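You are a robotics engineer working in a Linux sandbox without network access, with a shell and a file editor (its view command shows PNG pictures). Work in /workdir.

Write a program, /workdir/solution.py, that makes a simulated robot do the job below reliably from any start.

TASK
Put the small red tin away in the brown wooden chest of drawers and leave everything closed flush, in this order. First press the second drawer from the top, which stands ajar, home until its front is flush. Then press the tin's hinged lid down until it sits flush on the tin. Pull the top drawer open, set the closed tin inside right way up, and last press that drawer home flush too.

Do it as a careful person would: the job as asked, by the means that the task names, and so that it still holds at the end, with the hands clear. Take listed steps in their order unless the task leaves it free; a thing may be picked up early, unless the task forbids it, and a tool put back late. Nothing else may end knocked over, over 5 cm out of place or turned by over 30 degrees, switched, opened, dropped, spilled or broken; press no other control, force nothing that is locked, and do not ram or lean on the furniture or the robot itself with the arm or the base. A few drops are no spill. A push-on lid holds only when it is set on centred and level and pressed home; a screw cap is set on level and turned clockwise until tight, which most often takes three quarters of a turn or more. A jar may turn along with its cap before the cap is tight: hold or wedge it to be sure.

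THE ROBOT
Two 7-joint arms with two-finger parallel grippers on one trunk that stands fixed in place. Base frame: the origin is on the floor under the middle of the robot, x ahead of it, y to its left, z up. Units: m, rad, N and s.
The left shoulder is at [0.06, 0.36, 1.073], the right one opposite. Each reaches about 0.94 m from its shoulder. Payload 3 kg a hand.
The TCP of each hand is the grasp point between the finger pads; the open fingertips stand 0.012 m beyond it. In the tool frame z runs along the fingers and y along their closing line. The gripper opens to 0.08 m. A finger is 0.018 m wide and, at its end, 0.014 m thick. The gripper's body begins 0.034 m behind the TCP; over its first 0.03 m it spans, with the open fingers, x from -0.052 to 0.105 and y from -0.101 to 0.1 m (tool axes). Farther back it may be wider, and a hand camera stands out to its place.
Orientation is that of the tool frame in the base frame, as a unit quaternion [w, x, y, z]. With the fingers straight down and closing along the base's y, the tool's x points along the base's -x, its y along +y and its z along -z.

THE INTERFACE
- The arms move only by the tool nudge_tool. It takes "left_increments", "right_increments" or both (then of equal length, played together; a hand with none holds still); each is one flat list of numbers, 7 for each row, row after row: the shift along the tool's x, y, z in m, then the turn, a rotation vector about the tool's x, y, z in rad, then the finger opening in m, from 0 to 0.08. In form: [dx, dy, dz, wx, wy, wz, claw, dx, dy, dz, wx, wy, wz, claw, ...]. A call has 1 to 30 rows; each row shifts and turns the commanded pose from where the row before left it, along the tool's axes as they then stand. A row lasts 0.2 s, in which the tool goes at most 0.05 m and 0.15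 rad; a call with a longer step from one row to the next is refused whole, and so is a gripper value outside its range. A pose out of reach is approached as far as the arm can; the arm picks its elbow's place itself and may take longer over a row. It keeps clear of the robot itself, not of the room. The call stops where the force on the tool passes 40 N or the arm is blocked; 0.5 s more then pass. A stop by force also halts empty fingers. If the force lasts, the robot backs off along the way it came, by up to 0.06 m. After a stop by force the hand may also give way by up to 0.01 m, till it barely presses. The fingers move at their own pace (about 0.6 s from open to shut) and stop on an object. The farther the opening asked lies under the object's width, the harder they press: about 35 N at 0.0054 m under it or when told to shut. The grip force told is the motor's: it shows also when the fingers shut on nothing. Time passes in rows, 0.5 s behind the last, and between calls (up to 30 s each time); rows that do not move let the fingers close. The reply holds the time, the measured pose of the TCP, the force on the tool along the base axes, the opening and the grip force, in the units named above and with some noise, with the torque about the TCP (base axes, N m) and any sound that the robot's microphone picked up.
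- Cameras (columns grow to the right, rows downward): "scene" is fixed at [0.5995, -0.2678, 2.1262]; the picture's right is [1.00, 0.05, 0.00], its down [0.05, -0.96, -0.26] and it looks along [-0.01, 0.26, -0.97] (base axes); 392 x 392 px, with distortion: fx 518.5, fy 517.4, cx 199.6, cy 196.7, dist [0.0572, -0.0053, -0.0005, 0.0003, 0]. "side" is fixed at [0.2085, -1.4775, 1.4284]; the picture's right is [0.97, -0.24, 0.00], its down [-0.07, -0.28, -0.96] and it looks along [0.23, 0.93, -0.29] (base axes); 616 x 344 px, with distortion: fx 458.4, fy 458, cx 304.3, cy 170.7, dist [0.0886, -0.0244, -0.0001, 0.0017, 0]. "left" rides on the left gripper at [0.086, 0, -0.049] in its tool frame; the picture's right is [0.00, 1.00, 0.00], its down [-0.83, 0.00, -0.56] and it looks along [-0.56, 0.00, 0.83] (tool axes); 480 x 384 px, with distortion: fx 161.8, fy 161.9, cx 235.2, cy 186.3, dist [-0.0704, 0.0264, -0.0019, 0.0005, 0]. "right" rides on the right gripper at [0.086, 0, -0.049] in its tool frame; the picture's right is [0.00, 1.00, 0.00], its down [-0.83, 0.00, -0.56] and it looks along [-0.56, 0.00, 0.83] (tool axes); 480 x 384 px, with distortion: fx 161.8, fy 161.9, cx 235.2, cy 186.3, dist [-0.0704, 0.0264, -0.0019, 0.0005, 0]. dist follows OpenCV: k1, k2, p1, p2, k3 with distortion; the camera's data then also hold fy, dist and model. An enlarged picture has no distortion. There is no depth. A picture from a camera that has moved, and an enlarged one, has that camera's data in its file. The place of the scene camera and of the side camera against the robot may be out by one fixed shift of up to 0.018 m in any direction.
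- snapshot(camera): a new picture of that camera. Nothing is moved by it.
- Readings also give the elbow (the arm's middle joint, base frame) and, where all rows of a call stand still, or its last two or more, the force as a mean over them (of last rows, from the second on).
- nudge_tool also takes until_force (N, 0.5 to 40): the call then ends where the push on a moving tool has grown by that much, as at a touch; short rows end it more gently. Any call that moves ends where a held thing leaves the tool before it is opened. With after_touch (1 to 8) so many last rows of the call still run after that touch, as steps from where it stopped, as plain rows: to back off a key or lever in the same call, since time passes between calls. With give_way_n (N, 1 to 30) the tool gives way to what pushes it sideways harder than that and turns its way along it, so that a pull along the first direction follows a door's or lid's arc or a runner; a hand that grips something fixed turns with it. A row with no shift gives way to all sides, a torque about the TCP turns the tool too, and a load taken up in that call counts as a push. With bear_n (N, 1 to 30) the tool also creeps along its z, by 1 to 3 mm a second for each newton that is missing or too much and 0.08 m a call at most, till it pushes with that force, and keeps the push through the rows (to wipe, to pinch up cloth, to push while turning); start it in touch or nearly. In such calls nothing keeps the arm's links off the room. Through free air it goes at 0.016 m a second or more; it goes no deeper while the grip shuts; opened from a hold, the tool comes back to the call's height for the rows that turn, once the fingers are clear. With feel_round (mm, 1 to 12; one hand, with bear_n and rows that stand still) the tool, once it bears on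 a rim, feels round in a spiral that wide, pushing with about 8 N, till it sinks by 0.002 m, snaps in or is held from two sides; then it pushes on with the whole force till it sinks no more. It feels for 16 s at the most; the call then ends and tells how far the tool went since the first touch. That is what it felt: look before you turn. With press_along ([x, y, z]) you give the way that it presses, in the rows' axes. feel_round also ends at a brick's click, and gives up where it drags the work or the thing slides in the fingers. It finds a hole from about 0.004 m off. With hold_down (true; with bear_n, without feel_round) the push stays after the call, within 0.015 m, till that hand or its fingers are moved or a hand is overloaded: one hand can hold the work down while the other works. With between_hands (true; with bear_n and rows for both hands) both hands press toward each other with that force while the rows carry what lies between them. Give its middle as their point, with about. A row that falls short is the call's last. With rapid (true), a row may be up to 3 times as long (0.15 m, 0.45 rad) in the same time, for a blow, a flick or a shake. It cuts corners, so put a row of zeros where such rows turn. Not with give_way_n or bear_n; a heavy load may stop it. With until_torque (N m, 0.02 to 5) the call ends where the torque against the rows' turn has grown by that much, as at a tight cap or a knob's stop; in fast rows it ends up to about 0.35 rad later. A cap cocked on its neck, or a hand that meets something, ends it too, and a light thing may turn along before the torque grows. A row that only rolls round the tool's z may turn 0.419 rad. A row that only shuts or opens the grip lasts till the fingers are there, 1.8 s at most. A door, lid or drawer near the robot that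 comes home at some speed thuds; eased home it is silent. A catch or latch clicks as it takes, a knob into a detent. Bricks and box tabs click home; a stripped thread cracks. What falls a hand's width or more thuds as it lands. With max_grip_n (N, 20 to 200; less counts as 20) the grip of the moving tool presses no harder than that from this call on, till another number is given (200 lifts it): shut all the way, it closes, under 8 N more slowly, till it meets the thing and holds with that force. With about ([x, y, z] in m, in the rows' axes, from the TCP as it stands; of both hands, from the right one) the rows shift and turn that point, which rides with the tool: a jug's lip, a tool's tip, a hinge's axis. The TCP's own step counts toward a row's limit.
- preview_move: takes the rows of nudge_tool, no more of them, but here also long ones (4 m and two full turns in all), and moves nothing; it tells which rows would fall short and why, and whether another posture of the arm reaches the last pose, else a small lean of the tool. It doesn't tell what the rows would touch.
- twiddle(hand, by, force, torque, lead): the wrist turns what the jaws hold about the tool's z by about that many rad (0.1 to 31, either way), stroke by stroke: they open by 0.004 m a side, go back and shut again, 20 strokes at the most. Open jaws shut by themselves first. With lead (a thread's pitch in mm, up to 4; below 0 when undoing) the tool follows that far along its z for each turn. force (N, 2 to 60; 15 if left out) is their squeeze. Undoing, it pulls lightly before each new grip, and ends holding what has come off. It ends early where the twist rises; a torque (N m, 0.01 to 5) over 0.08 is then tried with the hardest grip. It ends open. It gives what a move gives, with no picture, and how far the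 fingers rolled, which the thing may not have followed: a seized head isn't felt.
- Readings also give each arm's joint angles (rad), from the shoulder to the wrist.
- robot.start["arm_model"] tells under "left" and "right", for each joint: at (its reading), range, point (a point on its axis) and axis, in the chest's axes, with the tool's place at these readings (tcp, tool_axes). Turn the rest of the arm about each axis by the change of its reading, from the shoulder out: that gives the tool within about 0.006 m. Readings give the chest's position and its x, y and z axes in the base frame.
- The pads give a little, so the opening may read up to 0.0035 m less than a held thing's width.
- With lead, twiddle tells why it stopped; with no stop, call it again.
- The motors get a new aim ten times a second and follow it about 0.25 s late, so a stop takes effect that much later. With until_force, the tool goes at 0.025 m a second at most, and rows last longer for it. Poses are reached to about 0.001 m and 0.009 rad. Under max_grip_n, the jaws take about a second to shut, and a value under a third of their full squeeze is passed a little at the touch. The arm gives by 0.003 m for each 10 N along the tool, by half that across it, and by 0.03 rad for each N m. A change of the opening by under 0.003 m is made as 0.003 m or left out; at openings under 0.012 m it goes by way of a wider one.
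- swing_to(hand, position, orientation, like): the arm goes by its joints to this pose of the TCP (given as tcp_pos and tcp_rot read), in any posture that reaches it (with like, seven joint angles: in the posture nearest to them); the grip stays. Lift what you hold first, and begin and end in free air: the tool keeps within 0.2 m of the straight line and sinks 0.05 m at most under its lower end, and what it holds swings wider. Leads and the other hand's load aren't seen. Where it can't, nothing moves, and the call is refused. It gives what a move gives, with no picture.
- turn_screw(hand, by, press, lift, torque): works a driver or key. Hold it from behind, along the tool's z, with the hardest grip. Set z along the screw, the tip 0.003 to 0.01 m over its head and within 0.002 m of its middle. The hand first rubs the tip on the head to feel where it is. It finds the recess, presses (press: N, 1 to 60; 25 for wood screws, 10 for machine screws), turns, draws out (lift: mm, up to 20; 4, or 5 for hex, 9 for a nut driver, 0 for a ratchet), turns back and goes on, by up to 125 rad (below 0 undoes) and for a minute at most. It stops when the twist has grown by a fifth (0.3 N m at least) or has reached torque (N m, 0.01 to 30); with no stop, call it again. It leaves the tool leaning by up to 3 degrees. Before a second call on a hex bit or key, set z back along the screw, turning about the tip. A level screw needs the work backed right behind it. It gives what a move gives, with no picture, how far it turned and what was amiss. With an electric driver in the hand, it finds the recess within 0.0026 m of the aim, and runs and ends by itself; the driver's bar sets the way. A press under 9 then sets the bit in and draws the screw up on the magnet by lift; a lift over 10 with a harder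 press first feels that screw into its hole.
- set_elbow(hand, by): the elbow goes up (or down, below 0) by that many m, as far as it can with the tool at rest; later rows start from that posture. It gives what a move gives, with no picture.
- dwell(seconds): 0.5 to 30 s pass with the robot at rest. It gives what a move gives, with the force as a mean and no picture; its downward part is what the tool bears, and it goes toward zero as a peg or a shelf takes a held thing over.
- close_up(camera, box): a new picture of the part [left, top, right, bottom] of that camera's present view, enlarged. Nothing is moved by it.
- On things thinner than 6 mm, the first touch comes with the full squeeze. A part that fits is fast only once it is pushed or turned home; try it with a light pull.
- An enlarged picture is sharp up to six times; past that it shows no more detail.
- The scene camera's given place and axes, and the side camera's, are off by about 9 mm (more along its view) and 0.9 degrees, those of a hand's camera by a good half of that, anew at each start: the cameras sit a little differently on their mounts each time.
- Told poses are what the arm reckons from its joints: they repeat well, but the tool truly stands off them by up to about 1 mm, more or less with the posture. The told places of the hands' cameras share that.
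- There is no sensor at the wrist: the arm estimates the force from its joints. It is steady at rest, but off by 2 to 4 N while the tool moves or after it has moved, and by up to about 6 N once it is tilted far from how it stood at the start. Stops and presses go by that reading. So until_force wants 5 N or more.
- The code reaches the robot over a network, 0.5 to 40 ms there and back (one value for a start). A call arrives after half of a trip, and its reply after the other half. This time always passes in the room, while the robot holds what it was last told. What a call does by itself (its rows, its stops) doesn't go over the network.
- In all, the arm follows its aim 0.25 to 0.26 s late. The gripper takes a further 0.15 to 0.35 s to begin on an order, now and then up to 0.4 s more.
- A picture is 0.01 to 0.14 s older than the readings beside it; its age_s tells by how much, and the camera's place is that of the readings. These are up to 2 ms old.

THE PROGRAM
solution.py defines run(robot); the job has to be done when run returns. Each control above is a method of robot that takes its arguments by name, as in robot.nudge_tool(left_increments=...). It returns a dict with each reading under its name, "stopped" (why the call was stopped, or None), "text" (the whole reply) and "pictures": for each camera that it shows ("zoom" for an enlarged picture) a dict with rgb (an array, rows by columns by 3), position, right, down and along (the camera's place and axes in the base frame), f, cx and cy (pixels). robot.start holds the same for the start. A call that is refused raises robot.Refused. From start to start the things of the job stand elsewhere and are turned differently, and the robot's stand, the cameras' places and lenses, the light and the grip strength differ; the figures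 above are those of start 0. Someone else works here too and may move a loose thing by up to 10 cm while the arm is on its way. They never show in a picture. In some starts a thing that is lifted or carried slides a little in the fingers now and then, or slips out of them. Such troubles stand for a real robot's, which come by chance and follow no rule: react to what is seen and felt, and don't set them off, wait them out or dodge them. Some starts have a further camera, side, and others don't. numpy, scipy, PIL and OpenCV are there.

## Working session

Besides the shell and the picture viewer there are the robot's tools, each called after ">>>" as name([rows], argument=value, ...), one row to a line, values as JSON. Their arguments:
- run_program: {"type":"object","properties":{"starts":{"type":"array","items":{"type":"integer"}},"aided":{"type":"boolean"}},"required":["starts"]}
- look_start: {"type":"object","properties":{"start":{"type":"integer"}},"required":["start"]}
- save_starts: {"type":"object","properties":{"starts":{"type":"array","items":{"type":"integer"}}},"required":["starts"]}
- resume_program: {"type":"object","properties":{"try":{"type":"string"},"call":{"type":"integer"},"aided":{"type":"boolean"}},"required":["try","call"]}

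Start 0 reads:
t: 0.0
left_tcp_pos: [0.5972, 0.3115, 1.2376]
left_tcp_rot: [0.0, 0.0, 1.0, 0.0]
left_force: [0.0, 0.0, 0.0]
left_ft_torque: [0.0, 0.0, 0.0]
left_opening: 0.0801
left_grip_force: 0.0
left_joint angles: [0.094, -0.065, -0.005, 1.717, 0.0, 1.489, 0.091]
left_elbow: [0.1219, 0.355, 1.3942]
right_tcp_pos: [0.466, -0.1353, 1.2742]
right_tcp_rot: [0.0, 0.0, 1.0, 0.0]
right_force: [0.0, 0.0, 0.0]
right_ft_torque: [0.0, 0.0, 0.0]
right_opening: 0.0801
right_grip_force: 0.0
right_joint angles: [0.312, -0.284, 0.161, 1.852, 0.044, 1.571, 0.466]
right_elbow: [0.0459, -0.351, 1.3991]
chest position: [-0.0001, 0.0002, 1.0731]
chest axes: [[1.0, 0.0, 0.0], [0.0, 1.0, 0.0], [0.0, 0.0, 1.0]]
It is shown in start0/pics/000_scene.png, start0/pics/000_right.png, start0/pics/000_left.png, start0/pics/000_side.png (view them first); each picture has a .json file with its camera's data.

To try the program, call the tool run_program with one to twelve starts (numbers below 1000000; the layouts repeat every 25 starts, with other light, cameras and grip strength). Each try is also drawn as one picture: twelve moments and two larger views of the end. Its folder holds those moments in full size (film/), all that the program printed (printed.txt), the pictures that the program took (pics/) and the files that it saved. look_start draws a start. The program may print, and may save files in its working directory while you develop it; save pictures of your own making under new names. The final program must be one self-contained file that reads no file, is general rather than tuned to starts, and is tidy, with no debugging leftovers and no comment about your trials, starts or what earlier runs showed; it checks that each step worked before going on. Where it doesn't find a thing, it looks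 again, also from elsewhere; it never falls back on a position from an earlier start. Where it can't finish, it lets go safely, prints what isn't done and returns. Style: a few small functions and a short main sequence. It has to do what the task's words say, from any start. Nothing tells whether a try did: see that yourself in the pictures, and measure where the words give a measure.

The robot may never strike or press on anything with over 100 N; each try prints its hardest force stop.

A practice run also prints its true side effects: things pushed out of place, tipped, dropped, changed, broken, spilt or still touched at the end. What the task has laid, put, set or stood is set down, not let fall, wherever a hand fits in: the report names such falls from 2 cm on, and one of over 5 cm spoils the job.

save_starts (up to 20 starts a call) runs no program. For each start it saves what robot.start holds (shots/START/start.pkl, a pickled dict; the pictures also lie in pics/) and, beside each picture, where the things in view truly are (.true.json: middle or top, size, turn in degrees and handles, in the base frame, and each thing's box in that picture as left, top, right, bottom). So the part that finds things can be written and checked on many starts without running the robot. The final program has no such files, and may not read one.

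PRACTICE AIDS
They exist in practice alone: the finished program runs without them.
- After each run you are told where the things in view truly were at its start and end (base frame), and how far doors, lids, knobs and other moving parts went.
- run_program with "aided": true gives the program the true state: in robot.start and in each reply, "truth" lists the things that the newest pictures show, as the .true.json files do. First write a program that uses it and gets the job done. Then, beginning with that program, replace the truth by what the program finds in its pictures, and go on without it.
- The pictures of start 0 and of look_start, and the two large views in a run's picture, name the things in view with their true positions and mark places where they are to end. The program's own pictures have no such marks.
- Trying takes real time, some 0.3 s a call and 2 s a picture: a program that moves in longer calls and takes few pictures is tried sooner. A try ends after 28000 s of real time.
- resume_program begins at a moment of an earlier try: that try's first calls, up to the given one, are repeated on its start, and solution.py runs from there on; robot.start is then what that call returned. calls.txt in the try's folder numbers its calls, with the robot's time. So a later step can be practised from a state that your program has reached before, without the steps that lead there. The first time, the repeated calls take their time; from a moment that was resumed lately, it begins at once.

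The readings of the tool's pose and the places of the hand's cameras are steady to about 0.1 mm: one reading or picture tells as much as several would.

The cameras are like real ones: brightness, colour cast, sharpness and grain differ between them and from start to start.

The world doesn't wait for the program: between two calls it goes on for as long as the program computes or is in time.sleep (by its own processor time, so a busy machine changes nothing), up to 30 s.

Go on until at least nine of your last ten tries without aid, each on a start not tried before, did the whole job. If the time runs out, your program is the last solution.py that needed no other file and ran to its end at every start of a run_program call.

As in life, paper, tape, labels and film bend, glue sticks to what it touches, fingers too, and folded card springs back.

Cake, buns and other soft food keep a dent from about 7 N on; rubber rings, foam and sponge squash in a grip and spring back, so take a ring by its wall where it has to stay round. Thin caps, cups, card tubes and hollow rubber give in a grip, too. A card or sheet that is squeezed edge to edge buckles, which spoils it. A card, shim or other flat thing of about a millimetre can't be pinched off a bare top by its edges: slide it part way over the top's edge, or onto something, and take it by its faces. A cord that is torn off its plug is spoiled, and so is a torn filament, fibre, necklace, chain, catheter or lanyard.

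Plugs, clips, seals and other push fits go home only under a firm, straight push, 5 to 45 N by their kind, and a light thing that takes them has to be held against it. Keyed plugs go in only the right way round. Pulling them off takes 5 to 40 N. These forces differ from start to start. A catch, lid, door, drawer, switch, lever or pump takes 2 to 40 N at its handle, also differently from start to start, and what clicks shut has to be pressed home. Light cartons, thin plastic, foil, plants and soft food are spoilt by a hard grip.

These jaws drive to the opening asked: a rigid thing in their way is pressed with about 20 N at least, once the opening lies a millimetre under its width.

```bash
cd /workdir; ls -laR . | head -50; cat start0/pics/*.json; nproc; free -g; python3 -c "import numpy, scipy, cv2, PIL; print(numpy.__version__, scipy.__version__, cv2.__version__, PIL.__version__)"
```

```text
.:
total 16
drwxr-xr-x  4 agent agent 4096 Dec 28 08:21 .
drwxr-xr-x 22 root  root  4096 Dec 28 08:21 ..
drwxr-xr-x  2 agent agent 4096 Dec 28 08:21 pics
drwxr-xr-x  3 agent agent 4096 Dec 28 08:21 start0

./pics:
total 8
drwxr-xr-x 2 agent agent 4096 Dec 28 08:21 .
drwxr-xr-x 4 agent agent 4096 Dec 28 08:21 ..

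./start0:
total 12
drwxr-xr-x 3 agent agent 4096 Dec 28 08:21 .
drwxr-xr-x 4 agent agent 4096 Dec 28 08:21 ..
drwxr-xr-x 2 agent agent 4096 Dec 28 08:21 pics

./start0/pics:
total 1088
drwxr-xr-x 2 agent agent   4096 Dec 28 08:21 .
drwxr-xr-x 3 agent agent   4096 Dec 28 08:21 ..
-rw-r--r-- 1 agent agent    274 Jan  1  1970 000_left.json
-rw-r--r-- 1 agent agent 251481 Jan  1  1970 000_left.png
-rw-r--r-- 1 agent agent    276 Jan  1  1970 000_right.json
-rw-r--r-- 1 agent agent 253588 Jan  1  1970 000_right.png
-rw-r--r-- 1 agent agent    277 Jan  1  1970 000_scene.json
-rw-r--r-- 1 agent agent 221248 Jan  1  1970 000_scene.png
-rw-r--r-- 1 agent agent    277 Jan  1  1970 000_side.json
-rw-r--r-- 1 agent agent 352506 Jan  1  1970 000_side.png
{"position": [0.5102, 0.3115, 1.2874], "right": [-0.0008, 1.0, 0.0008], "down": [0.8275, 0.0003, 0.5614], "along": [0.5614, 0.0011, -0.8275], "f": 161.8, "cx": 235.2, "cy": 186.3, "fy": 161.9, "dist": [-0.0704, 0.0264, -0.0019, 0.0005, 0], "model": "radial", "age_s": 0.027}{"position": [0.3799, -0.1339, 1.3234], "right": [-0.0011, 1.0, -0.0003], "down": [0.8277, 0.0011, 0.5612], "along": [0.5612, 0.0004, -0.8277], "f": 161.8, "cx": 235.2, "cy": 186.3, "fy": 161.9, "dist": [-0.0704, 0.0264, -0.0019, 0.0005, 0], "model": "radial", "age_s": 0.037}{"position": [0.5995, -0.2678, 2.1262], "right": [0.9988, 0.0498, 0.0], "down": [0.0481, -0.9644, -0.2599], "along": [-0.0129, 0.2596, -0.9656], "f": 518.5, "cx": 199.6, "cy": 196.7, "fy": 517.4, "dist": [0.0572, -0.0053, -0.0005, 0.0003, 0], "model": "radial", "age_s": 0.103}{"position": [0.2085, -1.4775, 1.4284], "right": [0.9709, -0.2397, 0.0], "down": [-0.0695, -0.2816, -0.957], "along": [0.2294, 0.9291, -0.2901], "f": 458.4, "cx": 304.3, "cy": 170.7, "fy": 458.0, "dist": [0.0886, -0.0244,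 -0.0001, 0.0017, 0], "model": "radial", "age_s": 0.053}2
               total        used        free      shared  buff/cache   available
Mem:               3           0           3           0           0           3
Swap:              0           0           0
2.3.5 1.16.1 4.12.0 12.3.0
```

View /workdir/start0/pics/000_scene.png

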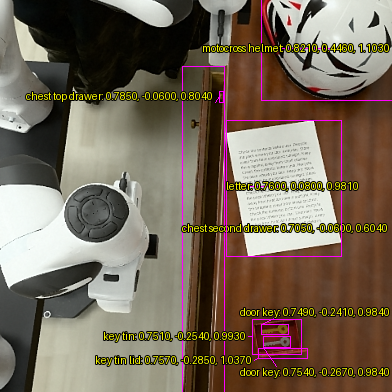

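View /workdir/start0/pics/000_right.png

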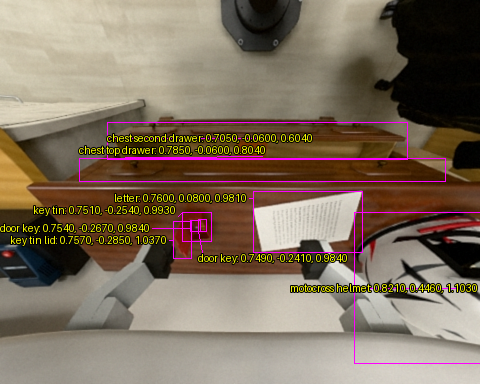

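View /workdir/start0/pics/000_left.png

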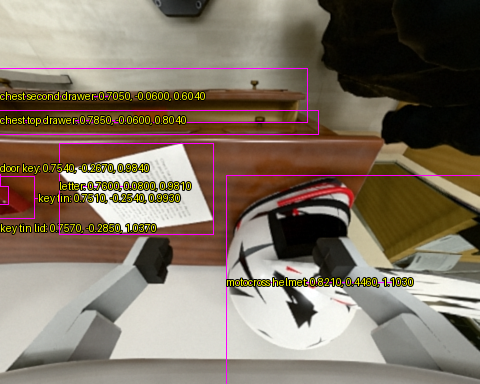

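View /workdir/start0/pics/000_side.png

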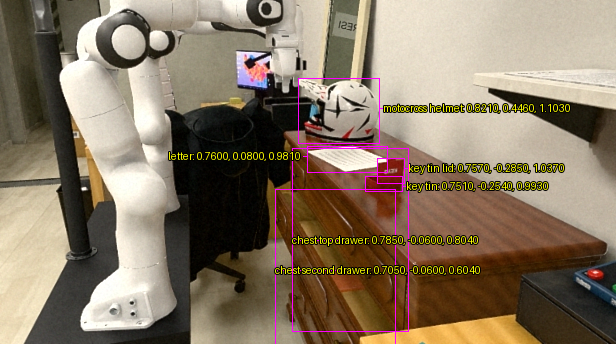

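>>> save_starts(starts=[0,1,2,3,4,5,6,7,8,9,10,11,12,13,14,15,16,17,18,19])

```text
shots/0: start.pkl, pics/000_scene.true.json, pics/000_right.true.json, pics/000_left.true.json, pics/000_side.true.json
shots/1: start.pkl, pics/000_scene.true.json, pics/000_right.true.json, pics/000_left.true.json, pics/000_side.true.json
shots/2: start.pkl, pics/000_scene.true.json, pics/000_right.true.json, pics/000_left.true.json, pics/000_side.true.json
shots/3: start.pkl, pics/000_scene.true.json, pics/000_right.true.json, pics/000_left.true.json, pics/000_side.true.json
shots/4: start.pkl, pics/000_scene.true.json, pics/000_right.true.json, pics/000_left.true.json, pics/000_side.true.json
shots/5: start.pkl, pics/000_scene.true.json, pics/000_right.true.json, pics/000_left.true.json, pics/000_side.true.json
shots/6: start.pkl, pics/000_scene.true.json, pics/000_right.true.json, pics/000_left.true.json, pics/000_side.true.json
shots/7: start.pkl, pics/000_scene.true.json, pics/000_right.true.json, pics/000_left.true.json, pics/000_side.true.json
shots/8: start.pkl, pics/000_scene.true.json, pics/000_right.true.json, pics/000_left.true.json, pics/000_side.true.json
shots/9: start.pkl, pics/000_scene.true.json, pics/000_right.true.json, pics/000_left.true.json, pics/000_side.true.json
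shots/10: start.pkl, pics/000_scene.true.json, pics/000_right.true.json, pics/000_left.true.json, pics/000_side.true.json
shots/11: start.pkl, pics/000_scene.true.json, pics/000_right.true.json, pics/000_left.true.json, pics/000_side.true.json
shots/12: start.pkl, pics/000_scene.true.json, pics/000_right.true.json, pics/000_left.true.json, pics/000_side.true.json
shots/13: start.pkl, pics/000_scene.true.json, pics/000_right.true.json, pics/000_left.true.json, pics/000_side.true.json
shots/14: start.pkl, pics/000_scene.true.json, pics/000_right.true.json, pics/000_left.true.json, pics/000_side.true.json
shots/15: start.pkl, pics/000_scene.true.json, pics/000_right.true.json, pics/000_left.true.json, pics/000_side.true.json
shots/16: start.pkl, pics/000_scene.true.json, pics/000_right.true.json, pics/000_left.true.json, pics/000_side.true.json
shots/17: start.pkl, pics/000_scene.true.json, pics/000_right.true.json, pics/000_left.true.json, pics/000_side.true.json
shots/18: start.pkl, pics/000_scene.true.json, pics/000_right.true.json, pics/000_left.true.json, pics/000_side.true.json
shots/19: start.pkl, pics/000_scene.true.json, pics/000_right.true.json, pics/000_left.true.json, pics/000_side.true.json
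```

```bash
cd /workdir; ls -R shots/0; cat shots/0/pics/000_scene.true.json; echo; cat shots/0/pics/000_side.true.json; echo; python3 -c "
import pickle, numpy as np
s=pickle.load(open('shots/0/start.pkl','rb'))
for k,v in s.items():
    if k=='pictures':
        for c,p in v.items(): print(c,{a:(b if a!='rgb' else b.shape) for a,b in p.items()})
    else: print(k,v)
"
```

```text
shots/0:
pics
start.pkl

shots/0/pics:
000_left.json
000_left.png
000_left.true.json
000_right.json
000_right.png
000_right.true.json
000_scene.json
000_scene.png
000_scene.true.json
000_side.json
000_side.png
000_side.true.json
{"time_s": 0.0, "things": [{"name": "chest second drawer", "centre": [0.705, -0.06, 0.604], "handles": [[0.533, 0.37, 0.63], [0.533, -0.49, 0.63]], "moves": "slides", "axis": [-1.0, 0.0, 0.0], "now": 0.08, "shut_open": [0.0, 0.308], "box": [182, 66, 224, 396]}, {"name": "key tin lid", "centre": [0.757, -0.285, 1.037], "handles": [[0.757, -0.287, 1.07]], "moves": "turns", "axis": [0.98, 0.18, 0.0], "pivot": [0.756, -0.284, 1.006], "now": 90.0, "shut_open": [0.0, 100.0], "box": [258, 348, 307, 358]}, {"name": "chest top drawer", "centre": [0.785, -0.06, 0.804], "handles": [[0.613, 0.37, 0.83], [0.613, -0.49, 0.83]], "moves": "slides", "axis": [-1.0, 0.0, 0.0], "now": 0.0, "shut_open": [0.0, 0.308], "box": [219, 91, 223, 102]}, {"name": "key tin", "centre": [0.751, -0.254, 0.993], "size": [0.09, 0.06, 0.026], "yaw": -170.0, "tilt": 0, "foot_top_z": [0.98, 1.006], "box": [252, 319, 301, 354]}, {"name": "motocross helmet", "centre": [0.821, 0.446, 1.103], "size": [0.244, 0.38, 0.247], "yaw": -128.0, "tilt": 0, "foot_top_z": [0.98, 1.227], "box": [261, -5, 401, 100]}, {"name": "letter", "centre": [0.76, 0.08, 0.981], "size": [0.21, 0.297, 0.001], "yaw": 12.0, "tilt": 0, "foot_top_z":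 [0.98, 0.981], "box": [226, 120, 341, 256]}, {"name": "door key", "centre": [0.749, -0.241, 0.984], "size": [0.057, 0.022, 0.002], "yaw": -170.0, "tilt": 0, "foot_top_z": [0.983, 0.985], "box": [261, 324, 288, 334]}, {"name": "door key", "centre": [0.754, -0.267, 0.984], "size": [0.057, 0.022, 0.002], "yaw": -170.0, "tilt": 0, "foot_top_z": [0.983, 0.985], "box": [263, 336, 290, 347]}]}
{"time_s": 0.0, "things": [{"name": "chest second drawer", "centre": [0.705, -0.06, 0.604], "handles": [[0.533, 0.37, 0.63], [0.533, -0.49, 0.63]], "moves": "slides", "axis": [-1.0, 0.0, 0.0], "now": 0.08, "shut_open": [0.0, 0.308], "box": [275, 189, 395, 347]}, {"name": "key tin lid", "centre": [0.757, -0.285, 1.037], "handles": [[0.757, -0.287, 1.07]], "moves": "turns", "axis": [0.98, 0.18, 0.0], "pivot": [0.756, -0.284, 1.006], "now": 90.0, "shut_open": [0.0, 100.0], "box": [377, 158, 404, 183]}, {"name": "chest top drawer", "centre": [0.785, -0.06, 0.804], "handles": [[0.613, 0.37, 0.83], [0.613, -0.49, 0.83]], "moves": "slides", "axis": [-1.0, 0.0, 0.0], "now": 0.0, "shut_open": [0.0, 0.308], "box": [292, 148, 408, 331]}, {"name": "key tin", "centre": [0.751, -0.254, 0.993], "size": [0.09, 0.06, 0.026], "yaw": -170.0, "tilt": 0, "foot_top_z": [0.98, 1.006], "box": [365, 176, 402, 191]}, {"name": "motocross helmet", "centre": [0.821, 0.446, 1.103], "size": [0.244, 0.38, 0.247], "yaw": -128.0, "tilt": 0, "foot_top_z": [0.98, 1.227], "box": [298, 78, 379, 143]}, {"name": "letter", "centre": [0.76, 0.08, 0.981], "size": [0.21, 0.297, 0.001], "yaw": 12.0, "tilt": 0, "foot_top_z": [0.98, 0.981], "box": [307, 146, 387, 172]}, {"name": "door key", "centre": [0.749, -0.241, 0.984], "size": [0.057, 0.022, 0.002], "yaw": -170.0, "tilt": 0, "foot_top_z": [0.983, 0.985]}, {"name": "door key", "centre":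 [0.754, -0.267, 0.984], "size": [0.057, 0.022, 0.002], "yaw": -170.0, "tilt": 0, "foot_top_z": [0.983, 0.985]}]}
stopped None
text t: 0.0
left_tcp_pos: [0.5972, 0.3115, 1.2376]
left_tcp_rot: [0.0, 0.0, 1.0, 0.0]
left_force: [0.0, 0.0, 0.0]
left_ft_torque: [0.0, 0.0, 0.0]
left_opening: 0.0801
left_grip_force: 0.0
left_joint angles: [0.094, -0.065, -0.005, 1.717, 0.0, 1.489, 0.091]
left_elbow: [0.1219, 0.355, 1.3942]
right_tcp_pos: [0.466, -0.1353, 1.2742]
right_tcp_rot: [0.0, 0.0, 1.0, 0.0]
right_force: [0.0, 0.0, 0.0]
right_ft_torque: [0.0, 0.0, 0.0]
right_opening: 0.0801
right_grip_force: 0.0
right_joint angles: [0.312, -0.284, 0.161, 1.852, 0.044, 1.571, 0.466]
right_elbow: [0.0459, -0.351, 1.3991]
chest position: [-0.0001, 0.0002, 1.0731]
chest axes: [[1.0, 0.0, 0.0], [0.0, 1.0, 0.0], [0.0, 0.0, 1.0]]
t 0.0
left_tcp_pos [0.5972, 0.3115, 1.2376]
left_tcp_rot [0.0, 0.0, 1.0, 0.0]
left_force [0.0, 0.0, 0.0]
left_ft_torque [0.0, 0.0, 0.0]
left_opening 0.0801
left_grip_force 0.0
left_joint angles [0.094, -0.065, -0.005, 1.717, 0.0, 1.489, 0.091]
left_elbow [0.1219, 0.355, 1.3942]
right_tcp_pos [0.466, -0.1353, 1.2742]
right_tcp_rot [0.0, 0.0, 1.0, 0.0]
right_force [0.0, 0.0, 0.0]
right_ft_torque [0.0, 0.0, 0.0]
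right_opening 0.0801
right_grip_force 0.0
right_joint angles [0.312, -0.284, 0.161, 1.852, 0.044, 1.571, 0.466]
right_elbow [0.0459, -0.351, 1.3991]
chest position [-0.0001, 0.0002, 1.0731]
chest axes [[1.0, 0.0, 0.0], [0.0, 1.0, 0.0], [0.0, 0.0, 1.0]]
scene {'position': array([ 0.5995, -0.2678,  2.1262]), 'right': array([0.9988, 0.0498, 0.    ]), 'down': array([ 0.0481, -0.9644, -0.2599]), 'along': array([-0.0129,  0.2596, -0.9656]), 'f': 518.5, 'cx': 199.6, 'cy': 196.7, 'fy': 517.4, 'dist': array([ 0.0572, -0.0053, -0.0005,  0.0003,  0.    ]), 'model': 'radial', 'age_s': 0.103, 'rgb': (392, 392, 3)}
right {'position': array([ 0.3799, -0.1339,  1.3234]), 'right': array([-1.1e-03,  1.0e+00, -3.0e-04]), 'down': array([0.8277, 0.0011, 0.5612]), 'along': array([ 5.612e-01,  4.000e-04, -8.277e-01]), 'f': 161.8, 'cx': 235.2, 'cy': 186.3, 'fy': 161.9, 'dist': array([-0.0704,  0.0264, -0.0019,  0.0005,  0.    ]), 'model': 'radial', 'age_s': 0.037, 'rgb': (384, 480, 3)}
left {'position': array([0.5102, 0.3115, 1.2874]), 'right': array([-8.e-04,  1.e+00,  8.e-04]), 'down': array([8.275e-01, 3.000e-04, 5.614e-01]), 'along': array([ 0.5614,  0.0011, -0.8275]), 'f': 161.8, 'cx': 235.2, 'cy': 186.3, 'fy': 161.9, 'dist': array([-0.0704,  0.0264, -0.0019,  0.0005,  0.    ]), 'model': 'radial', 'age_s': 0.027, 'rgb': (384, 480, 3)}
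side {'position': array([ 0.2085, -1.4775,  1.4284]), 'right': array([ 0.9709, -0.2397,  0.    ]), 'down': array([-0.0695, -0.2816, -0.957 ]), 'along': array([ 0.2294,  0.9291, -0.2901]), 'f': 458.4, 'cx': 304.3, 'cy': 170.7, 'fy': 458.0, 'dist': array([ 0.0886, -0.0244, -0.0001,  0.0017,  0.    ]), 'model': 'radial', 'age_s': 0.053, 'rgb': (344, 616, 3)}
arm_model {'left': {'at': [0.0946, -0.06493, -0.00436, 1.71705, -0.00052, 1.48946, 0.09058], 'range': [[-2.86234, 2.86234], [-1.72788, 1.72788], [-2.86234, 2.86234], [0.10472, 3.03687], [-2.86234, 2.86234], [-0.57596, 3.12414], [-3.64774, 2.07694]], 'point': [[0.06, 0.36, 0.0], [0.06, 0.36, 0.0], [0.0396, 0.3619, 0.3153], [0.1216, 0.3545, 0.3207], [0.5095, 0.3195, 0.3717], [0.5095, 0.3195, 0.3717], [0.5971, 0.3116, 0.2647]], 'axis': [[0.0, 0.0, -1.0], [0.0944, 0.9955, 0.0], [0.0645, -0.0061, -0.9979], [0.09, 0.9959, -0.0003], [-0.9926, 0.0898, 0.0814], [0.0901, 0.9959, 0.0003], [0.0, -0.0003, 1.0]], 'slides': [False, False, False, False, False, False, False], 'tcp': [0.5971, 0.3116, 0.1647], 'tool_axes': [[-1.0, -0.0003, 0.0], [-0.0003, 1.0, 0.0003], [0.0, 0.0003, -1.0]]}, 'right': {'at': [0.31259, -0.28362, 0.16022, 1.85179, 0.04416, 1.57045, 0.46565], 'range': [[-2.86234, 2.86234], [-1.72788, 1.72788], [-2.86234, 2.86234], [0.10472, 3.03687], [-2.86234, 2.86234], [-0.57596, 3.12414], [-3.64774, 2.07694]], 'point': [[0.06, -0.36, 0.0], [0.06, -0.36, 0.0], [-0.0242, -0.3872, 0.3034], [0.0462, -0.3506, 0.3262], [0.3876, -0.1746, 0.4083], [0.3876, -0.1746, 0.4083], [0.4662, -0.1351, 0.3013]], 'axis': [[0.0, 0.0, 1.0], [-0.3075, 0.9515, 0.0], [-0.2663, -0.0861, 0.96], [-0.4493, 0.8923, -0.0446], [0.8932, 0.4497, -0.0007], [-0.4497, 0.8932, -0.0006], [-0.0001, -0.0007, -1.0]], 'slides': [False, False, False, False, False, False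, False], 'tcp': [0.4662, -0.1352, 0.2013], 'tool_axes': [[-1.0, -0.0007, 0.0001], [-0.0007, 1.0, -0.0007], [-0.0001, -0.0007, -1.0]]}}
```

```bash
cd /workdir; cat > /tmp/a.py <<'E'
import pickle, json, glob, numpy as np
for i in range(20):
    s=pickle.load(open(f'shots/{i}/start.pkl','rb'))
    th={}
    for f in glob.glob(f'shots/{i}/pics/*.true.json'):
        for t in json.load(open(f))['things']:
            th[t['name']]=t
    print('==',i,list(s['pictures']),s['left_tcp_pos'],s['right_tcp_pos'],s['chest position'], s['pictures']['scene']['position'], s['pictures']['scene']['f'], s['pictures']['right']['f'])
    for n,t in sorted(th.items()):
        if n=='door key': continue
        print('   ',n,{k:v for k,v in t.items() if k not in('name','box','moves','tilt')})
E
python3 /tmp/a.py
```

```text
== 0 ['scene', 'right', 'left', 'side'] [0.5972, 0.3115, 1.2376] [0.466, -0.1353, 1.2742] [-0.0001, 0.0002, 1.0731] [ 0.5995 -0.2678  2.1262] 518.5 161.8
    chest second drawer {'centre': [0.705, -0.06, 0.604], 'handles': [[0.533, 0.37, 0.63], [0.533, -0.49, 0.63]], 'axis': [-1.0, 0.0, 0.0], 'now': 0.08, 'shut_open': [0.0, 0.308]}
    chest top drawer {'centre': [0.785, -0.06, 0.804], 'handles': [[0.613, 0.37, 0.83], [0.613, -0.49, 0.83]], 'axis': [-1.0, 0.0, 0.0], 'now': 0.0, 'shut_open': [0.0, 0.308]}
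    key tin {'centre': [0.751, -0.254, 0.993], 'size': [0.09, 0.06, 0.026], 'yaw': -170.0, 'foot_top_z': [0.98, 1.006]}
    key tin lid {'centre': [0.757, -0.285, 1.037], 'handles': [[0.757, -0.287, 1.07]], 'axis': [0.98, 0.18, 0.0], 'pivot': [0.756, -0.284, 1.006], 'now': 90.0, 'shut_open': [0.0, 100.0]}
    letter {'centre': [0.76, 0.08, 0.981], 'size': [0.21, 0.297, 0.001], 'yaw': 12.0, 'foot_top_z': [0.98, 0.981]}
    motocross helmet {'centre': [0.821, 0.446, 1.103], 'size': [0.244, 0.38, 0.247], 'yaw': -128.0, 'foot_top_z': [0.98, 1.227]}
== 1 ['scene', 'right', 'left', 'side'] [0.4665, 0.3083, 1.2549] [0.4689, -0.1238, 1.2549] [-0.0001, -0.0001, 1.0729] [ 0.4888 -0.3031  2.118 ] 523.8 161.8
    chest second drawer {'centre': [0.705, -0.06, 0.604], 'handles': [[0.533, 0.37, 0.63], [0.533, -0.49, 0.63]], 'axis': [-1.0, 0.0, 0.0], 'now': 0.08, 'shut_open': [0.0, 0.308]}
    chest top drawer {'centre': [0.785, -0.06, 0.804], 'handles': [[0.613, 0.37, 0.83], [0.613, -0.49, 0.83]], 'axis': [-1.0, 0.0, 0.0], 'now': 0.0, 'shut_open': [0.0, 0.308]}
    key tin {'centre': [0.727, -0.144, 0.993], 'size': [0.09, 0.06, 0.026], 'yaw': -82.0, 'foot_top_z': [0.98, 1.006]}
    key tin lid {'centre': [0.759, -0.139, 1.037], 'handles': [[0.76, -0.139, 1.07]], 'axis': [-0.14, 0.99, 0.0], 'pivot': [0.757, -0.14, 1.006], 'now': 90.0, 'shut_open': [0.0, 100.0]}
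    letter {'centre': [0.76, 0.08, 0.981], 'size': [0.21, 0.297, 0.001], 'yaw': 12.0, 'foot_top_z': [0.98, 0.981]}
    motocross helmet {'centre': [0.821, 0.446, 1.103], 'size': [0.244, 0.38, 0.247], 'yaw': -128.0, 'foot_top_z': [0.98, 1.227]}
== 2 ['scene', 'right', 'left', 'side'] [0.5994, 0.3481, 1.2079] [0.4734, -0.1062, 1.2953] [-0.0002, -0.0, 1.0729] [ 0.4474 -0.1842  2.1278] 363.8 161.8
    chest second drawer {'centre': [0.755, -0.06, 0.604], 'handles': [[0.583, 0.37, 0.63], [0.583, -0.49, 0.63]], 'axis': [-1.0, 0.0, 0.0], 'now': 0.08, 'shut_open': [0.0, 0.308]}
    chest top drawer {'centre': [0.835, -0.06, 0.804], 'handles': [[0.663, 0.37, 0.83], [0.663, -0.49, 0.83]], 'axis': [-1.0, 0.0, 0.0], 'now': 0.0, 'shut_open': [0.0, 0.308]}
    key tin {'centre': [0.828, -0.13, 0.993], 'size': [0.09, 0.06, 0.026], 'yaw': -162.0, 'foot_top_z': [0.98, 1.006]}
    key tin lid {'centre': [0.838, -0.161, 1.037], 'handles': [[0.838, -0.162, 1.07]], 'axis': [0.95, 0.3, 0.0], 'pivot': [0.837, -0.159, 1.006], 'now': 90.0, 'shut_open': [0.0, 100.0]}
    letter {'centre': [0.81, 0.08, 0.981], 'size': [0.21, 0.297, 0.001], 'yaw': 12.0, 'foot_top_z': [0.98, 0.981]}
    motocross helmet {'centre': [0.871, 0.446, 1.103], 'size': [0.244, 0.38, 0.247], 'yaw': -128.0, 'foot_top_z': [0.98, 1.227]}
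== 3 ['scene', 'right', 'left', 'side'] [0.5161, 0.2962, 1.2555] [0.5742, -0.2244, 1.2397] [-0.0001, -0.0001, 1.0729] [ 0.3924 -0.1156  2.1252] 329.4 161.8
    chest second drawer {'centre': [0.755, -0.11, 0.604], 'handles': [[0.583, 0.32, 0.63], [0.583, -0.54, 0.63]], 'axis': [-1.0, 0.0, 0.0], 'now': 0.08, 'shut_open': [0.0, 0.308]}
    chest top drawer {'centre': [0.835, -0.11, 0.804], 'handles': [[0.663, 0.32, 0.83], [0.663, -0.54, 0.83]], 'axis': [-1.0, 0.0, 0.0], 'now': 0.0, 'shut_open': [0.0, 0.308]}
    key tin {'centre': [0.825, -0.256, 0.993], 'size': [0.09, 0.06, 0.026], 'yaw': 154.0, 'foot_top_z': [0.98, 1.006]}
    key tin lid {'centre': [0.811, -0.285, 1.037], 'handles': [[0.81, -0.286, 1.07]], 'axis': [0.9, -0.44, 0.0], 'pivot': [0.812, -0.283, 1.006], 'now': 90.0, 'shut_open': [0.0, 100.0]}
    letter {'centre': [0.81, 0.03, 0.981], 'size': [0.21, 0.297, 0.001], 'yaw': 12.0, 'foot_top_z': [0.98, 0.981]}
    motocross helmet {'centre': [0.871, 0.396, 1.103], 'size': [0.244, 0.38, 0.247], 'yaw': -128.0, 'foot_top_z': [0.98, 1.227]}
== 4 ['scene', 'right', 'left', 'side'] [0.4676, 0.1303, 1.3025] [0.5706, -0.3766, 1.2784] [-0.0002, 0.0001, 1.0729] [ 0.57   -0.4568  2.1044] 501.3 161.8
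    chest second drawer {'centre': [0.655, -0.16, 0.604], 'handles': [[0.483, 0.27, 0.63], [0.483, -0.59, 0.63]], 'axis': [-1.0, 0.0, 0.0], 'now': 0.08, 'shut_open': [0.0, 0.308]}
    chest top drawer {'centre': [0.735, -0.16, 0.804], 'handles': [[0.563, 0.27, 0.83], [0.563, -0.59, 0.83]], 'axis': [-1.0, 0.0, 0.0], 'now': 0.0, 'shut_open': [0.0, 0.308]}
    key tin {'centre': [0.672, -0.374, 0.993], 'size': [0.09, 0.06, 0.026], 'yaw': 97.0, 'foot_top_z': [0.98, 1.006]}
    key tin lid {'centre': [0.64, -0.378, 1.037], 'handles': [[0.638, -0.378, 1.07]], 'axis': [0.13, -0.99, 0.0], 'pivot': [0.642, -0.378, 1.006], 'now': 90.0, 'shut_open': [0.0, 100.0]}
    letter {'centre': [0.71, -0.02, 0.981], 'size': [0.21, 0.297, 0.001], 'yaw': 12.0, 'foot_top_z': [0.98, 0.981]}
    motocross helmet {'centre': [0.771, 0.346, 1.103], 'size': [0.244, 0.38, 0.247], 'yaw': -128.0, 'foot_top_z': [0.98, 1.227]}
== 5 ['scene', 'right', 'left', 'side'] [0.5098, 0.2852, 1.2823] [0.5636, -0.2555, 1.2075] [0.0001, 0.0001, 1.0731] [ 0.3615 -0.0488  2.1271] 444.2 161.8
    chest second drawer {'centre': [0.705, -0.11, 0.604], 'handles': [[0.533, 0.32, 0.63], [0.533, -0.54, 0.63]], 'axis': [-1.0, 0.0, 0.0], 'now': 0.08, 'shut_open': [0.0, 0.308]}
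    chest top drawer {'centre': [0.785, -0.11, 0.804], 'handles': [[0.613, 0.32, 0.83], [0.613, -0.54, 0.83]], 'axis': [-1.0, 0.0, 0.0], 'now': 0.0, 'shut_open': [0.0, 0.308]}
    key tin {'centre': [0.837, -0.241, 0.993], 'size': [0.09, 0.06, 0.026], 'yaw': -35.0, 'foot_top_z': [0.98, 1.006]}
    key tin lid {'centre': [0.855, -0.215, 1.037], 'handles': [[0.857, -0.213, 1.07]], 'axis': [-0.82, 0.58, 0.0], 'pivot': [0.854, -0.217, 1.006], 'now': 90.0, 'shut_open': [0.0, 100.0]}
    letter {'centre': [0.76, 0.03, 0.981], 'size': [0.21, 0.297, 0.001], 'yaw': 12.0, 'foot_top_z': [0.98, 0.981]}
    motocross helmet {'centre': [0.821, 0.396, 1.103], 'size': [0.244, 0.38, 0.247], 'yaw': -128.0, 'foot_top_z': [0.98, 1.227]}
== 6 ['scene', 'right', 'left', 'side'] [0.5295, 0.3472, 1.2891] [0.611, -0.1002, 1.2446] [0.0, -0.0, 1.073] [ 0.5062 -0.1278  2.138 ] 470.6 161.8
    chest second drawer {'centre': [0.705, -0.01, 0.604], 'handles': [[0.533, 0.42, 0.63], [0.533, -0.44, 0.63]], 'axis': [-1.0, 0.0, 0.0], 'now': 0.08, 'shut_open': [0.0, 0.308]}
    chest top drawer {'centre': [0.785, -0.01, 0.804], 'handles': [[0.613, 0.42, 0.83], [0.613, -0.44, 0.83]], 'axis': [-1.0, 0.0, 0.0], 'now': 0.0, 'shut_open': [0.0, 0.308]}
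    key tin {'centre': [0.789, -0.128, 0.993], 'size': [0.09, 0.06, 0.026], 'yaw': 93.0, 'foot_top_z': [0.98, 1.006]}
    key tin lid {'centre': [0.757, -0.129, 1.037], 'handles': [[0.755, -0.13, 1.07]], 'axis': [0.05, -1.0, 0.0], 'pivot': [0.759, -0.129, 1.006], 'now': 90.0, 'shut_open': [0.0, 100.0]}
    letter {'centre': [0.76, 0.13, 0.981], 'size': [0.21, 0.297, 0.001], 'yaw': 12.0, 'foot_top_z': [0.98, 0.981]}
    motocross helmet {'centre': [0.821, 0.496, 1.103], 'size': [0.244, 0.38, 0.247], 'yaw': -128.0, 'foot_top_z': [0.98, 1.227]}
== 7 ['scene', 'right', 'left', 'side'] [0.5314, 0.2064, 1.2146] [0.5635, -0.3064, 1.2795] [0.0001, -0.0001, 1.073] [0.5342 0.3371 2.0569] 392.5 161.8
    chest second drawer {'centre': [0.705, -0.11, 0.604], 'handles': [[0.533, 0.32, 0.63], [0.533, -0.54, 0.63]], 'axis': [-1.0, 0.0, 0.0], 'now': 0.08, 'shut_open': [0.0, 0.308]}
    chest top drawer {'centre': [0.785, -0.11, 0.804], 'handles': [[0.613, 0.32, 0.83], [0.613, -0.54, 0.83]], 'axis': [-1.0, 0.0, 0.0], 'now': 0.0, 'shut_open': [0.0, 0.308]}
    key tin {'centre': [0.801, -0.304, 0.993], 'size': [0.09, 0.06, 0.026], 'yaw': -2.0, 'foot_top_z': [0.98, 1.006]}
    key tin lid {'centre': [0.802, -0.272, 1.037], 'handles': [[0.802, -0.27, 1.07]], 'axis': [-1.0, 0.03, 0.0], 'pivot': [0.802, -0.274, 1.006], 'now': 90.0, 'shut_open': [0.0, 100.0]}
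    letter {'centre': [0.76, 0.03, 0.981], 'size': [0.21, 0.297, 0.001], 'yaw': 12.0, 'foot_top_z': [0.98, 0.981]}
    motocross helmet {'centre': [0.821, 0.396, 1.103], 'size': [0.244, 0.38, 0.247], 'yaw': -128.0, 'foot_top_z': [0.98, 1.227]}
== 8 ['scene', 'right', 'left', 'side'] [0.4221, 0.5104, 1.29] [0.4045, 0.0701, 1.2894] [-0.0001, 0.0001, 1.073] [0.5576 0.5367 2.1002] 353.0 161.8
    chest second drawer {'centre': [0.655, 0.24, 0.604], 'handles': [[0.483, 0.67, 0.63], [0.483, -0.19, 0.63]], 'axis': [-1.0, 0.0, 0.0], 'now': 0.08, 'shut_open': [0.0, 0.308]}
    chest top drawer {'centre': [0.735, 0.24, 0.804], 'handles': [[0.563, 0.67, 0.83], [0.563, -0.19, 0.83]], 'axis': [-1.0, 0.0, 0.0], 'now': 0.0, 'shut_open': [0.0, 0.308]}
    key tin {'centre': [0.761, 0.066, 0.993], 'size': [0.09, 0.06, 0.026], 'yaw': 145.0, 'foot_top_z': [0.98, 1.006]}
    key tin lid {'centre': [0.743, 0.04, 1.037], 'handles': [[0.742, 0.038, 1.07]], 'axis': [0.82, -0.58, 0.0], 'pivot': [0.744, 0.041, 1.006], 'now': 90.0, 'shut_open': [0.0, 100.0]}
    letter {'centre': [0.71, 0.38, 0.981], 'size': [0.21, 0.297, 0.001], 'yaw': 12.0, 'foot_top_z': [0.98, 0.981]}
== 9 ['scene', 'right', 'left', 'side'] [0.4308, 0.2819, 1.3097] [0.4723, -0.1117, 1.3085] [-0.0001, -0.0001, 1.0729] [ 0.6202 -0.1607  2.1395] 523.8 161.8
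    chest second drawer {'centre': [0.705, -0.06, 0.604], 'handles': [[0.533, 0.37, 0.63], [0.533, -0.49, 0.63]], 'axis': [-1.0, 0.0, 0.0], 'now': 0.08, 'shut_open': [0.0, 0.308]}
    chest top drawer {'centre': [0.785, -0.06, 0.804], 'handles': [[0.613, 0.37, 0.83], [0.613, -0.49, 0.83]], 'axis': [-1.0, 0.0, 0.0], 'now': 0.0, 'shut_open': [0.0, 0.308]}
    key tin {'centre': [0.838, -0.22, 0.993], 'size': [0.09, 0.06, 0.026], 'yaw': 137.0, 'foot_top_z': [0.98, 1.006]}
    key tin lid {'centre': [0.816, -0.243, 1.037], 'handles': [[0.815, -0.245, 1.07]], 'axis': [0.73, -0.68, 0.0], 'pivot': [0.818, -0.242, 1.006], 'now': 90.0, 'shut_open': [0.0, 100.0]}
== 10 ['scene', 'right', 'left', 'side'] [0.5196, 0.2132, 1.3067] [0.5421, -0.3415, 1.2918] [-0.0, 0.0001, 1.0731] [ 0.6162 -0.4841  2.0973] 512.0 161.8
    chest second drawer {'centre': [0.705, -0.16, 0.604], 'handles': [[0.533, 0.27, 0.63], [0.533, -0.59, 0.63]], 'axis': [-1.0, 0.0, 0.0], 'now': 0.08, 'shut_open': [0.0, 0.308]}
    chest top drawer {'centre': [0.785, -0.16, 0.804], 'handles': [[0.613, 0.27, 0.83], [0.613, -0.59, 0.83]], 'axis': [-1.0, 0.0, 0.0], 'now': 0.0, 'shut_open': [0.0, 0.308]}
    key tin {'centre': [0.754, -0.376, 0.993], 'size': [0.09, 0.06, 0.026], 'yaw': -61.0, 'foot_top_z': [0.98, 1.006]}
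    key tin lid {'centre': [0.782, -0.36, 1.037], 'handles': [[0.784, -0.36, 1.07]], 'axis': [-0.48, 0.87, 0.0], 'pivot': [0.78, -0.361, 1.006], 'now': 90.0, 'shut_open': [0.0, 100.0]}
    motocross helmet {'centre': [0.821, 0.346, 1.103], 'size': [0.244, 0.38, 0.247], 'yaw': -128.0, 'foot_top_z': [0.98, 1.227]}
== 11 ['scene', 'right', 'left', 'side'] [0.5453, 0.1225, 1.2788] [0.5501, -0.2495, 1.2363] [0.0, 0.0001, 1.073] [ 0.2007 -0.3263  2.0756] 389.9 161.8
    chest second drawer {'centre': [0.705, -0.16, 0.604], 'handles': [[0.533, 0.27, 0.63], [0.533, -0.59, 0.63]], 'axis': [-1.0, 0.0, 0.0], 'now': 0.08, 'shut_open': [0.0, 0.308]}
    chest top drawer {'centre': [0.785, -0.16, 0.804], 'handles': [[0.613, 0.27, 0.83], [0.613, -0.59, 0.83]], 'axis': [-1.0, 0.0, 0.0], 'now': 0.0, 'shut_open': [0.0, 0.308]}
    key tin {'centre': [0.783, -0.349, 0.993], 'size': [0.09, 0.06, 0.026], 'yaw': 163.0, 'foot_top_z': [0.98, 1.006]}
    key tin lid {'centre': [0.774, -0.38, 1.037], 'handles': [[0.773, -0.381, 1.07]], 'axis': [0.96, -0.29, 0.0], 'pivot': [0.774, -0.378, 1.006], 'now': 90.0, 'shut_open': [0.0, 100.0]}
    letter {'centre': [0.76, -0.02, 0.981], 'size': [0.21, 0.297, 0.001], 'yaw': 12.0, 'foot_top_z': [0.98, 0.981]}
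    motocross helmet {'centre': [0.821, 0.346, 1.103], 'size': [0.244, 0.38, 0.247], 'yaw': -128.0, 'foot_top_z': [0.98, 1.227]}
== 12 ['scene', 'right', 'left', 'side'] [0.4799, 0.1961, 1.2379] [0.5254, -0.3338, 1.2663] [0.0001, 0.0002, 1.0731] [ 0.5218 -0.1658  2.141 ] 444.5 161.8
    chest second drawer {'centre': [0.755, -0.16, 0.604], 'handles': [[0.583, 0.27, 0.63], [0.583, -0.59, 0.63]], 'axis': [-1.0, 0.0, 0.0], 'now': 0.08, 'shut_open': [0.0, 0.308]}
    chest top drawer {'centre': [0.835, -0.16, 0.804], 'handles': [[0.663, 0.27, 0.83], [0.663, -0.59, 0.83]], 'axis': [-1.0, 0.0, 0.0], 'now': 0.0, 'shut_open': [0.0, 0.308]}
    key tin {'centre': [0.782, -0.352, 0.993], 'size': [0.09, 0.06, 0.026], 'yaw': -150.0, 'foot_top_z': [0.98, 1.006]}
    key tin lid {'centre': [0.798, -0.38, 1.037], 'handles': [[0.799, -0.381, 1.07]], 'axis': [0.86, 0.5, 0.0], 'pivot': [0.797, -0.378, 1.006], 'now': 90.0, 'shut_open': [0.0, 100.0]}
== 13 ['scene', 'right', 'left', 'side'] [0.5771, 0.1724, 1.2951] [0.5618, -0.2335, 1.2629] [0.0, -0.0001, 1.0728] [ 0.4663 -0.284   2.1336] 439.7 161.8
    chest second drawer {'centre': [0.705, -0.16, 0.604], 'handles': [[0.533, 0.27, 0.63], [0.533, -0.59, 0.63]], 'axis': [-1.0, 0.0, 0.0], 'now': 0.08, 'shut_open': [0.0, 0.308]}
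    chest top drawer {'centre': [0.785, -0.16, 0.804], 'handles': [[0.613, 0.27, 0.83], [0.613, -0.59, 0.83]], 'axis': [-1.0, 0.0, 0.0], 'now': 0.0, 'shut_open': [0.0, 0.308]}
    key tin {'centre': [0.724, -0.357, 0.993], 'size': [0.09, 0.06, 0.026], 'yaw': -137.0, 'foot_top_z': [0.98, 1.006]}
    key tin lid {'centre': [0.746, -0.38, 1.037], 'handles': [[0.747, -0.382, 1.07]], 'axis': [0.73, 0.68, 0.0], 'pivot': [0.744, -0.379, 1.006], 'now': 90.0, 'shut_open': [0.0, 100.0]}
    letter {'centre': [0.76, -0.02, 0.981], 'size': [0.21, 0.297, 0.001], 'yaw': 12.0, 'foot_top_z': [0.98, 0.981]}
    motocross helmet {'centre': [0.821, 0.346, 1.103], 'size': [0.244, 0.38, 0.247], 'yaw': -128.0, 'foot_top_z': [0.98, 1.227]}
== 14 ['scene', 'right', 'left', 'side'] [0.5754, 0.2467, 1.2851] [0.4883, -0.1587, 1.2676] [0.0, 0.0001, 1.0729] [ 0.6195 -0.4402  2.0964] 523.8 161.8
    chest second drawer {'centre': [0.705, -0.11, 0.604], 'handles': [[0.533, 0.32, 0.63], [0.533, -0.54, 0.63]], 'axis': [-1.0, 0.0, 0.0], 'now': 0.08, 'shut_open': [0.0, 0.308]}
    chest top drawer {'centre': [0.785, -0.11, 0.804], 'handles': [[0.613, 0.32, 0.83], [0.613, -0.54, 0.83]], 'axis': [-1.0, 0.0, 0.0], 'now': 0.0, 'shut_open': [0.0, 0.308]}
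    key tin {'centre': [0.805, -0.303, 0.993], 'size': [0.09, 0.06, 0.026], 'yaw': -98.0, 'foot_top_z': [0.98, 1.006]}
    key tin lid {'centre': [0.837, -0.308, 1.037], 'handles': [[0.838, -0.308, 1.07]], 'axis': [0.14, 0.99, 0.0], 'pivot': [0.835, -0.307, 1.006], 'now': 90.0, 'shut_open': [0.0, 100.0]}
    letter {'centre': [0.76, 0.03, 0.981], 'size': [0.21, 0.297, 0.001], 'yaw': 12.0, 'foot_top_z': [0.98, 0.981]}
    motocross helmet {'centre': [0.821, 0.396, 1.103], 'size': [0.244, 0.38, 0.247], 'yaw': -128.0, 'foot_top_z': [0.98, 1.227]}
== 15 ['scene', 'right', 'left', 'side'] [0.539, 0.2401, 1.309] [0.5936, -0.1509, 1.2014] [0.0001, -0.0, 1.0729] [0.4998 0.3434 2.0691] 421.7 161.8
    chest second drawer {'centre': [0.755, -0.06, 0.604], 'handles': [[0.583, 0.37, 0.63], [0.583, -0.49, 0.63]], 'axis': [-1.0, 0.0, 0.0], 'now': 0.08, 'shut_open': [0.0, 0.308]}
    chest top drawer {'centre': [0.835, -0.06, 0.804], 'handles': [[0.663, 0.37, 0.83], [0.663, -0.49, 0.83]], 'axis': [-1.0, 0.0, 0.0], 'now': 0.0, 'shut_open': [0.0, 0.308]}
    key tin {'centre': [0.847, -0.21, 0.993], 'size': [0.09, 0.06, 0.026], 'yaw': -19.0, 'foot_top_z': [0.98, 1.006]}
    key tin lid {'centre': [0.857, -0.18, 1.037], 'handles': [[0.858, -0.178, 1.07]], 'axis': [-0.95, 0.32, 0.0], 'pivot': [0.857, -0.182, 1.006], 'now': 90.0, 'shut_open': [0.0, 100.0]}
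    letter {'centre': [0.81, 0.08, 0.981], 'size': [0.21, 0.297, 0.001], 'yaw': 12.0, 'foot_top_z': [0.98, 0.981]}
    motocross helmet {'centre': [0.871, 0.446, 1.103], 'size': [0.244, 0.38, 0.247], 'yaw': -128.0, 'foot_top_z': [0.98, 1.227]}
== 16 ['scene', 'right', 'left', 'side'] [0.5091, 0.261, 1.2428] [0.5226, -0.2434, 1.2983] [-0.0001, 0.0, 1.073] [ 0.3672 -0.1578  2.1287] 411.4 161.8
    chest second drawer {'centre': [0.705, -0.11, 0.604], 'handles': [[0.533, 0.32, 0.63], [0.533, -0.54, 0.63]], 'axis': [-1.0, 0.0, 0.0], 'now': 0.08, 'shut_open': [0.0, 0.308]}
    chest top drawer {'centre': [0.785, -0.11, 0.804], 'handles': [[0.613, 0.32, 0.83], [0.613, -0.54, 0.83]], 'axis': [-1.0, 0.0, 0.0], 'now': 0.0, 'shut_open': [0.0, 0.308]}
    key tin {'centre': [0.799, -0.207, 0.993], 'size': [0.09, 0.06, 0.026], 'yaw': 108.0, 'foot_top_z': [0.98, 1.006]}
    key tin lid {'centre': [0.769, -0.217, 1.037], 'handles': [[0.767, -0.217, 1.07]], 'axis': [0.3, -0.95, 0.0], 'pivot': [0.77, -0.216, 1.006], 'now': 90.0, 'shut_open': [0.0, 100.0]}
    letter {'centre': [0.76, 0.03, 0.981], 'size': [0.21, 0.297, 0.001], 'yaw': 12.0, 'foot_top_z': [0.98, 0.981]}
    motocross helmet {'centre': [0.821, 0.396, 1.103], 'size': [0.244, 0.38, 0.247], 'yaw': -128.0, 'foot_top_z': [0.98, 1.227]}
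== 17 ['scene', 'right', 'left', 'side'] [0.6125, 0.2391, 1.2399] [0.5578, -0.1868, 1.2373] [-0.0001, -0.0001, 1.0729] [ 0.6347 -0.222   2.1394] 390.1 161.8
    chest second drawer {'centre': [0.755, -0.11, 0.604], 'handles': [[0.583, 0.32, 0.63], [0.583, -0.54, 0.63]], 'axis': [-1.0, 0.0, 0.0], 'now': 0.08, 'shut_open': [0.0, 0.308]}
    chest top drawer {'centre': [0.835, -0.11, 0.804], 'handles': [[0.663, 0.32, 0.83], [0.663, -0.54, 0.83]], 'axis': [-1.0, 0.0, 0.0], 'now': 0.0, 'shut_open': [0.0, 0.308]}
    key tin {'centre': [0.849, -0.319, 0.993], 'size': [0.09, 0.06, 0.026], 'yaw': 70.0, 'foot_top_z': [0.98, 1.006]}
    key tin lid {'centre': [0.819, -0.308, 1.037], 'handles': [[0.817, -0.307, 1.07]], 'axis': [-0.35, -0.94, 0.0], 'pivot': [0.821, -0.309, 1.006], 'now': 90.0, 'shut_open': [0.0, 100.0]}
    letter {'centre': [0.81, 0.03, 0.981], 'size': [0.21, 0.297, 0.001], 'yaw': 12.0, 'foot_top_z': [0.98, 0.981]}
    motocross helmet {'centre': [0.871, 0.396, 1.103], 'size': [0.244, 0.38, 0.247], 'yaw': -128.0, 'foot_top_z': [0.98, 1.227]}
== 18 ['scene', 'right', 'left', 'side'] [0.6403, 0.2602, 1.2491] [0.5132, -0.1767, 1.2942] [-0.0002, 0.0, 1.0731] [ 0.5624 -0.391   2.1113] 517.8 161.8
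    chest second drawer {'centre': [0.705, -0.11, 0.604], 'handles': [[0.533, 0.32, 0.63], [0.533, -0.54, 0.63]], 'axis': [-1.0, 0.0, 0.0], 'now': 0.08, 'shut_open': [0.0, 0.308]}
    chest top drawer {'centre': [0.785, -0.11, 0.804], 'handles': [[0.613, 0.32, 0.83], [0.613, -0.54, 0.83]], 'axis': [-1.0, 0.0, 0.0], 'now': 0.0, 'shut_open': [0.0, 0.308]}
    key tin {'centre': [0.816, -0.275, 0.993], 'size': [0.09, 0.06, 0.026], 'yaw': 121.0, 'foot_top_z': [0.98, 1.006]}
    key tin lid {'centre': [0.789, -0.292, 1.037], 'handles': [[0.787, -0.293, 1.07]], 'axis': [0.52, -0.85, 0.0], 'pivot': [0.79, -0.291, 1.006], 'now': 90.0, 'shut_open': [0.0, 100.0]}
    letter {'centre': [0.76, 0.03, 0.981], 'size': [0.21, 0.297, 0.001], 'yaw': 12.0, 'foot_top_z': [0.98, 0.981]}
    motocross helmet {'centre': [0.821, 0.396, 1.103], 'size': [0.244, 0.38, 0.247], 'yaw': -128.0, 'foot_top_z': [0.98, 1.227]}
== 19 ['scene', 'right', 'left', 'side'] [0.573, 0.2633, 1.27] [0.525, -0.1174, 1.3048] [0.0001, -0.0, 1.0731] [ 0.1946 -0.3279  2.0557] 408.3 161.8
    chest second drawer {'centre': [0.705, -0.06, 0.604], 'handles': [[0.533, 0.37, 0.63], [0.533, -0.49, 0.63]], 'axis': [-1.0, 0.0, 0.0], 'now': 0.08, 'shut_open': [0.0, 0.308]}
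    chest top drawer {'centre': [0.785, -0.06, 0.804], 'handles': [[0.613, 0.37, 0.83], [0.613, -0.49, 0.83]], 'axis': [-1.0, 0.0, 0.0], 'now': 0.0, 'shut_open': [0.0, 0.308]}
    key tin {'centre': [0.852, -0.213, 0.993], 'size': [0.09, 0.06, 0.026], 'yaw': -32.0, 'foot_top_z': [0.98, 1.006]}
    key tin lid {'centre': [0.869, -0.186, 1.037], 'handles': [[0.87, -0.184, 1.07]], 'axis': [-0.84, 0.54, 0.0], 'pivot': [0.868, -0.188, 1.006], 'now': 90.0, 'shut_open': [0.0, 100.0]}
    letter {'centre': [0.76, 0.08, 0.981], 'size': [0.21, 0.297, 0.001], 'yaw': 12.0, 'foot_top_z': [0.98, 0.981]}
    motocross helmet {'centre': [0.821, 0.446, 1.103], 'size': [0.244, 0.38, 0.247], 'yaw': -128.0, 'foot_top_z': [0.98, 1.227]}
```

>>> save_starts(starts=[20,21,22,23,24,25,26,33,58,83])

```text
shots/20: start.pkl, pics/000_scene.true.json, pics/000_right.true.json, pics/000_left.true.json, pics/000_side.true.json
shots/21: start.pkl, pics/000_scene.true.json, pics/000_right.true.json, pics/000_left.true.json, pics/000_side.true.json
shots/22: start.pkl, pics/000_scene.true.json, pics/000_right.true.json, pics/000_left.true.json, pics/000_side.true.json
shots/23: start.pkl, pics/000_scene.true.json, pics/000_right.true.json, pics/000_left.true.json, pics/000_side.true.json
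shots/24: start.pkl, pics/000_scene.true.json, pics/000_right.true.json, pics/000_left.true.json, pics/000_side.true.json
shots/25: start.pkl, pics/000_scene.true.json, pics/000_right.true.json, pics/000_left.true.json, pics/000_side.true.json
shots/26: start.pkl, pics/000_scene.true.json, pics/000_right.true.json, pics/000_left.true.json, pics/000_side.true.json
shots/33: start.pkl, pics/000_scene.true.json, pics/000_right.true.json, pics/000_left.true.json, pics/000_side.true.json
shots/58: start.pkl, pics/000_scene.true.json, pics/000_right.true.json, pics/000_left.true.json, pics/000_side.true.json
shots/83: start.pkl, pics/000_scene.true.json, pics/000_right.true.json, pics/000_left.true.json, pics/000_side.true.json
```

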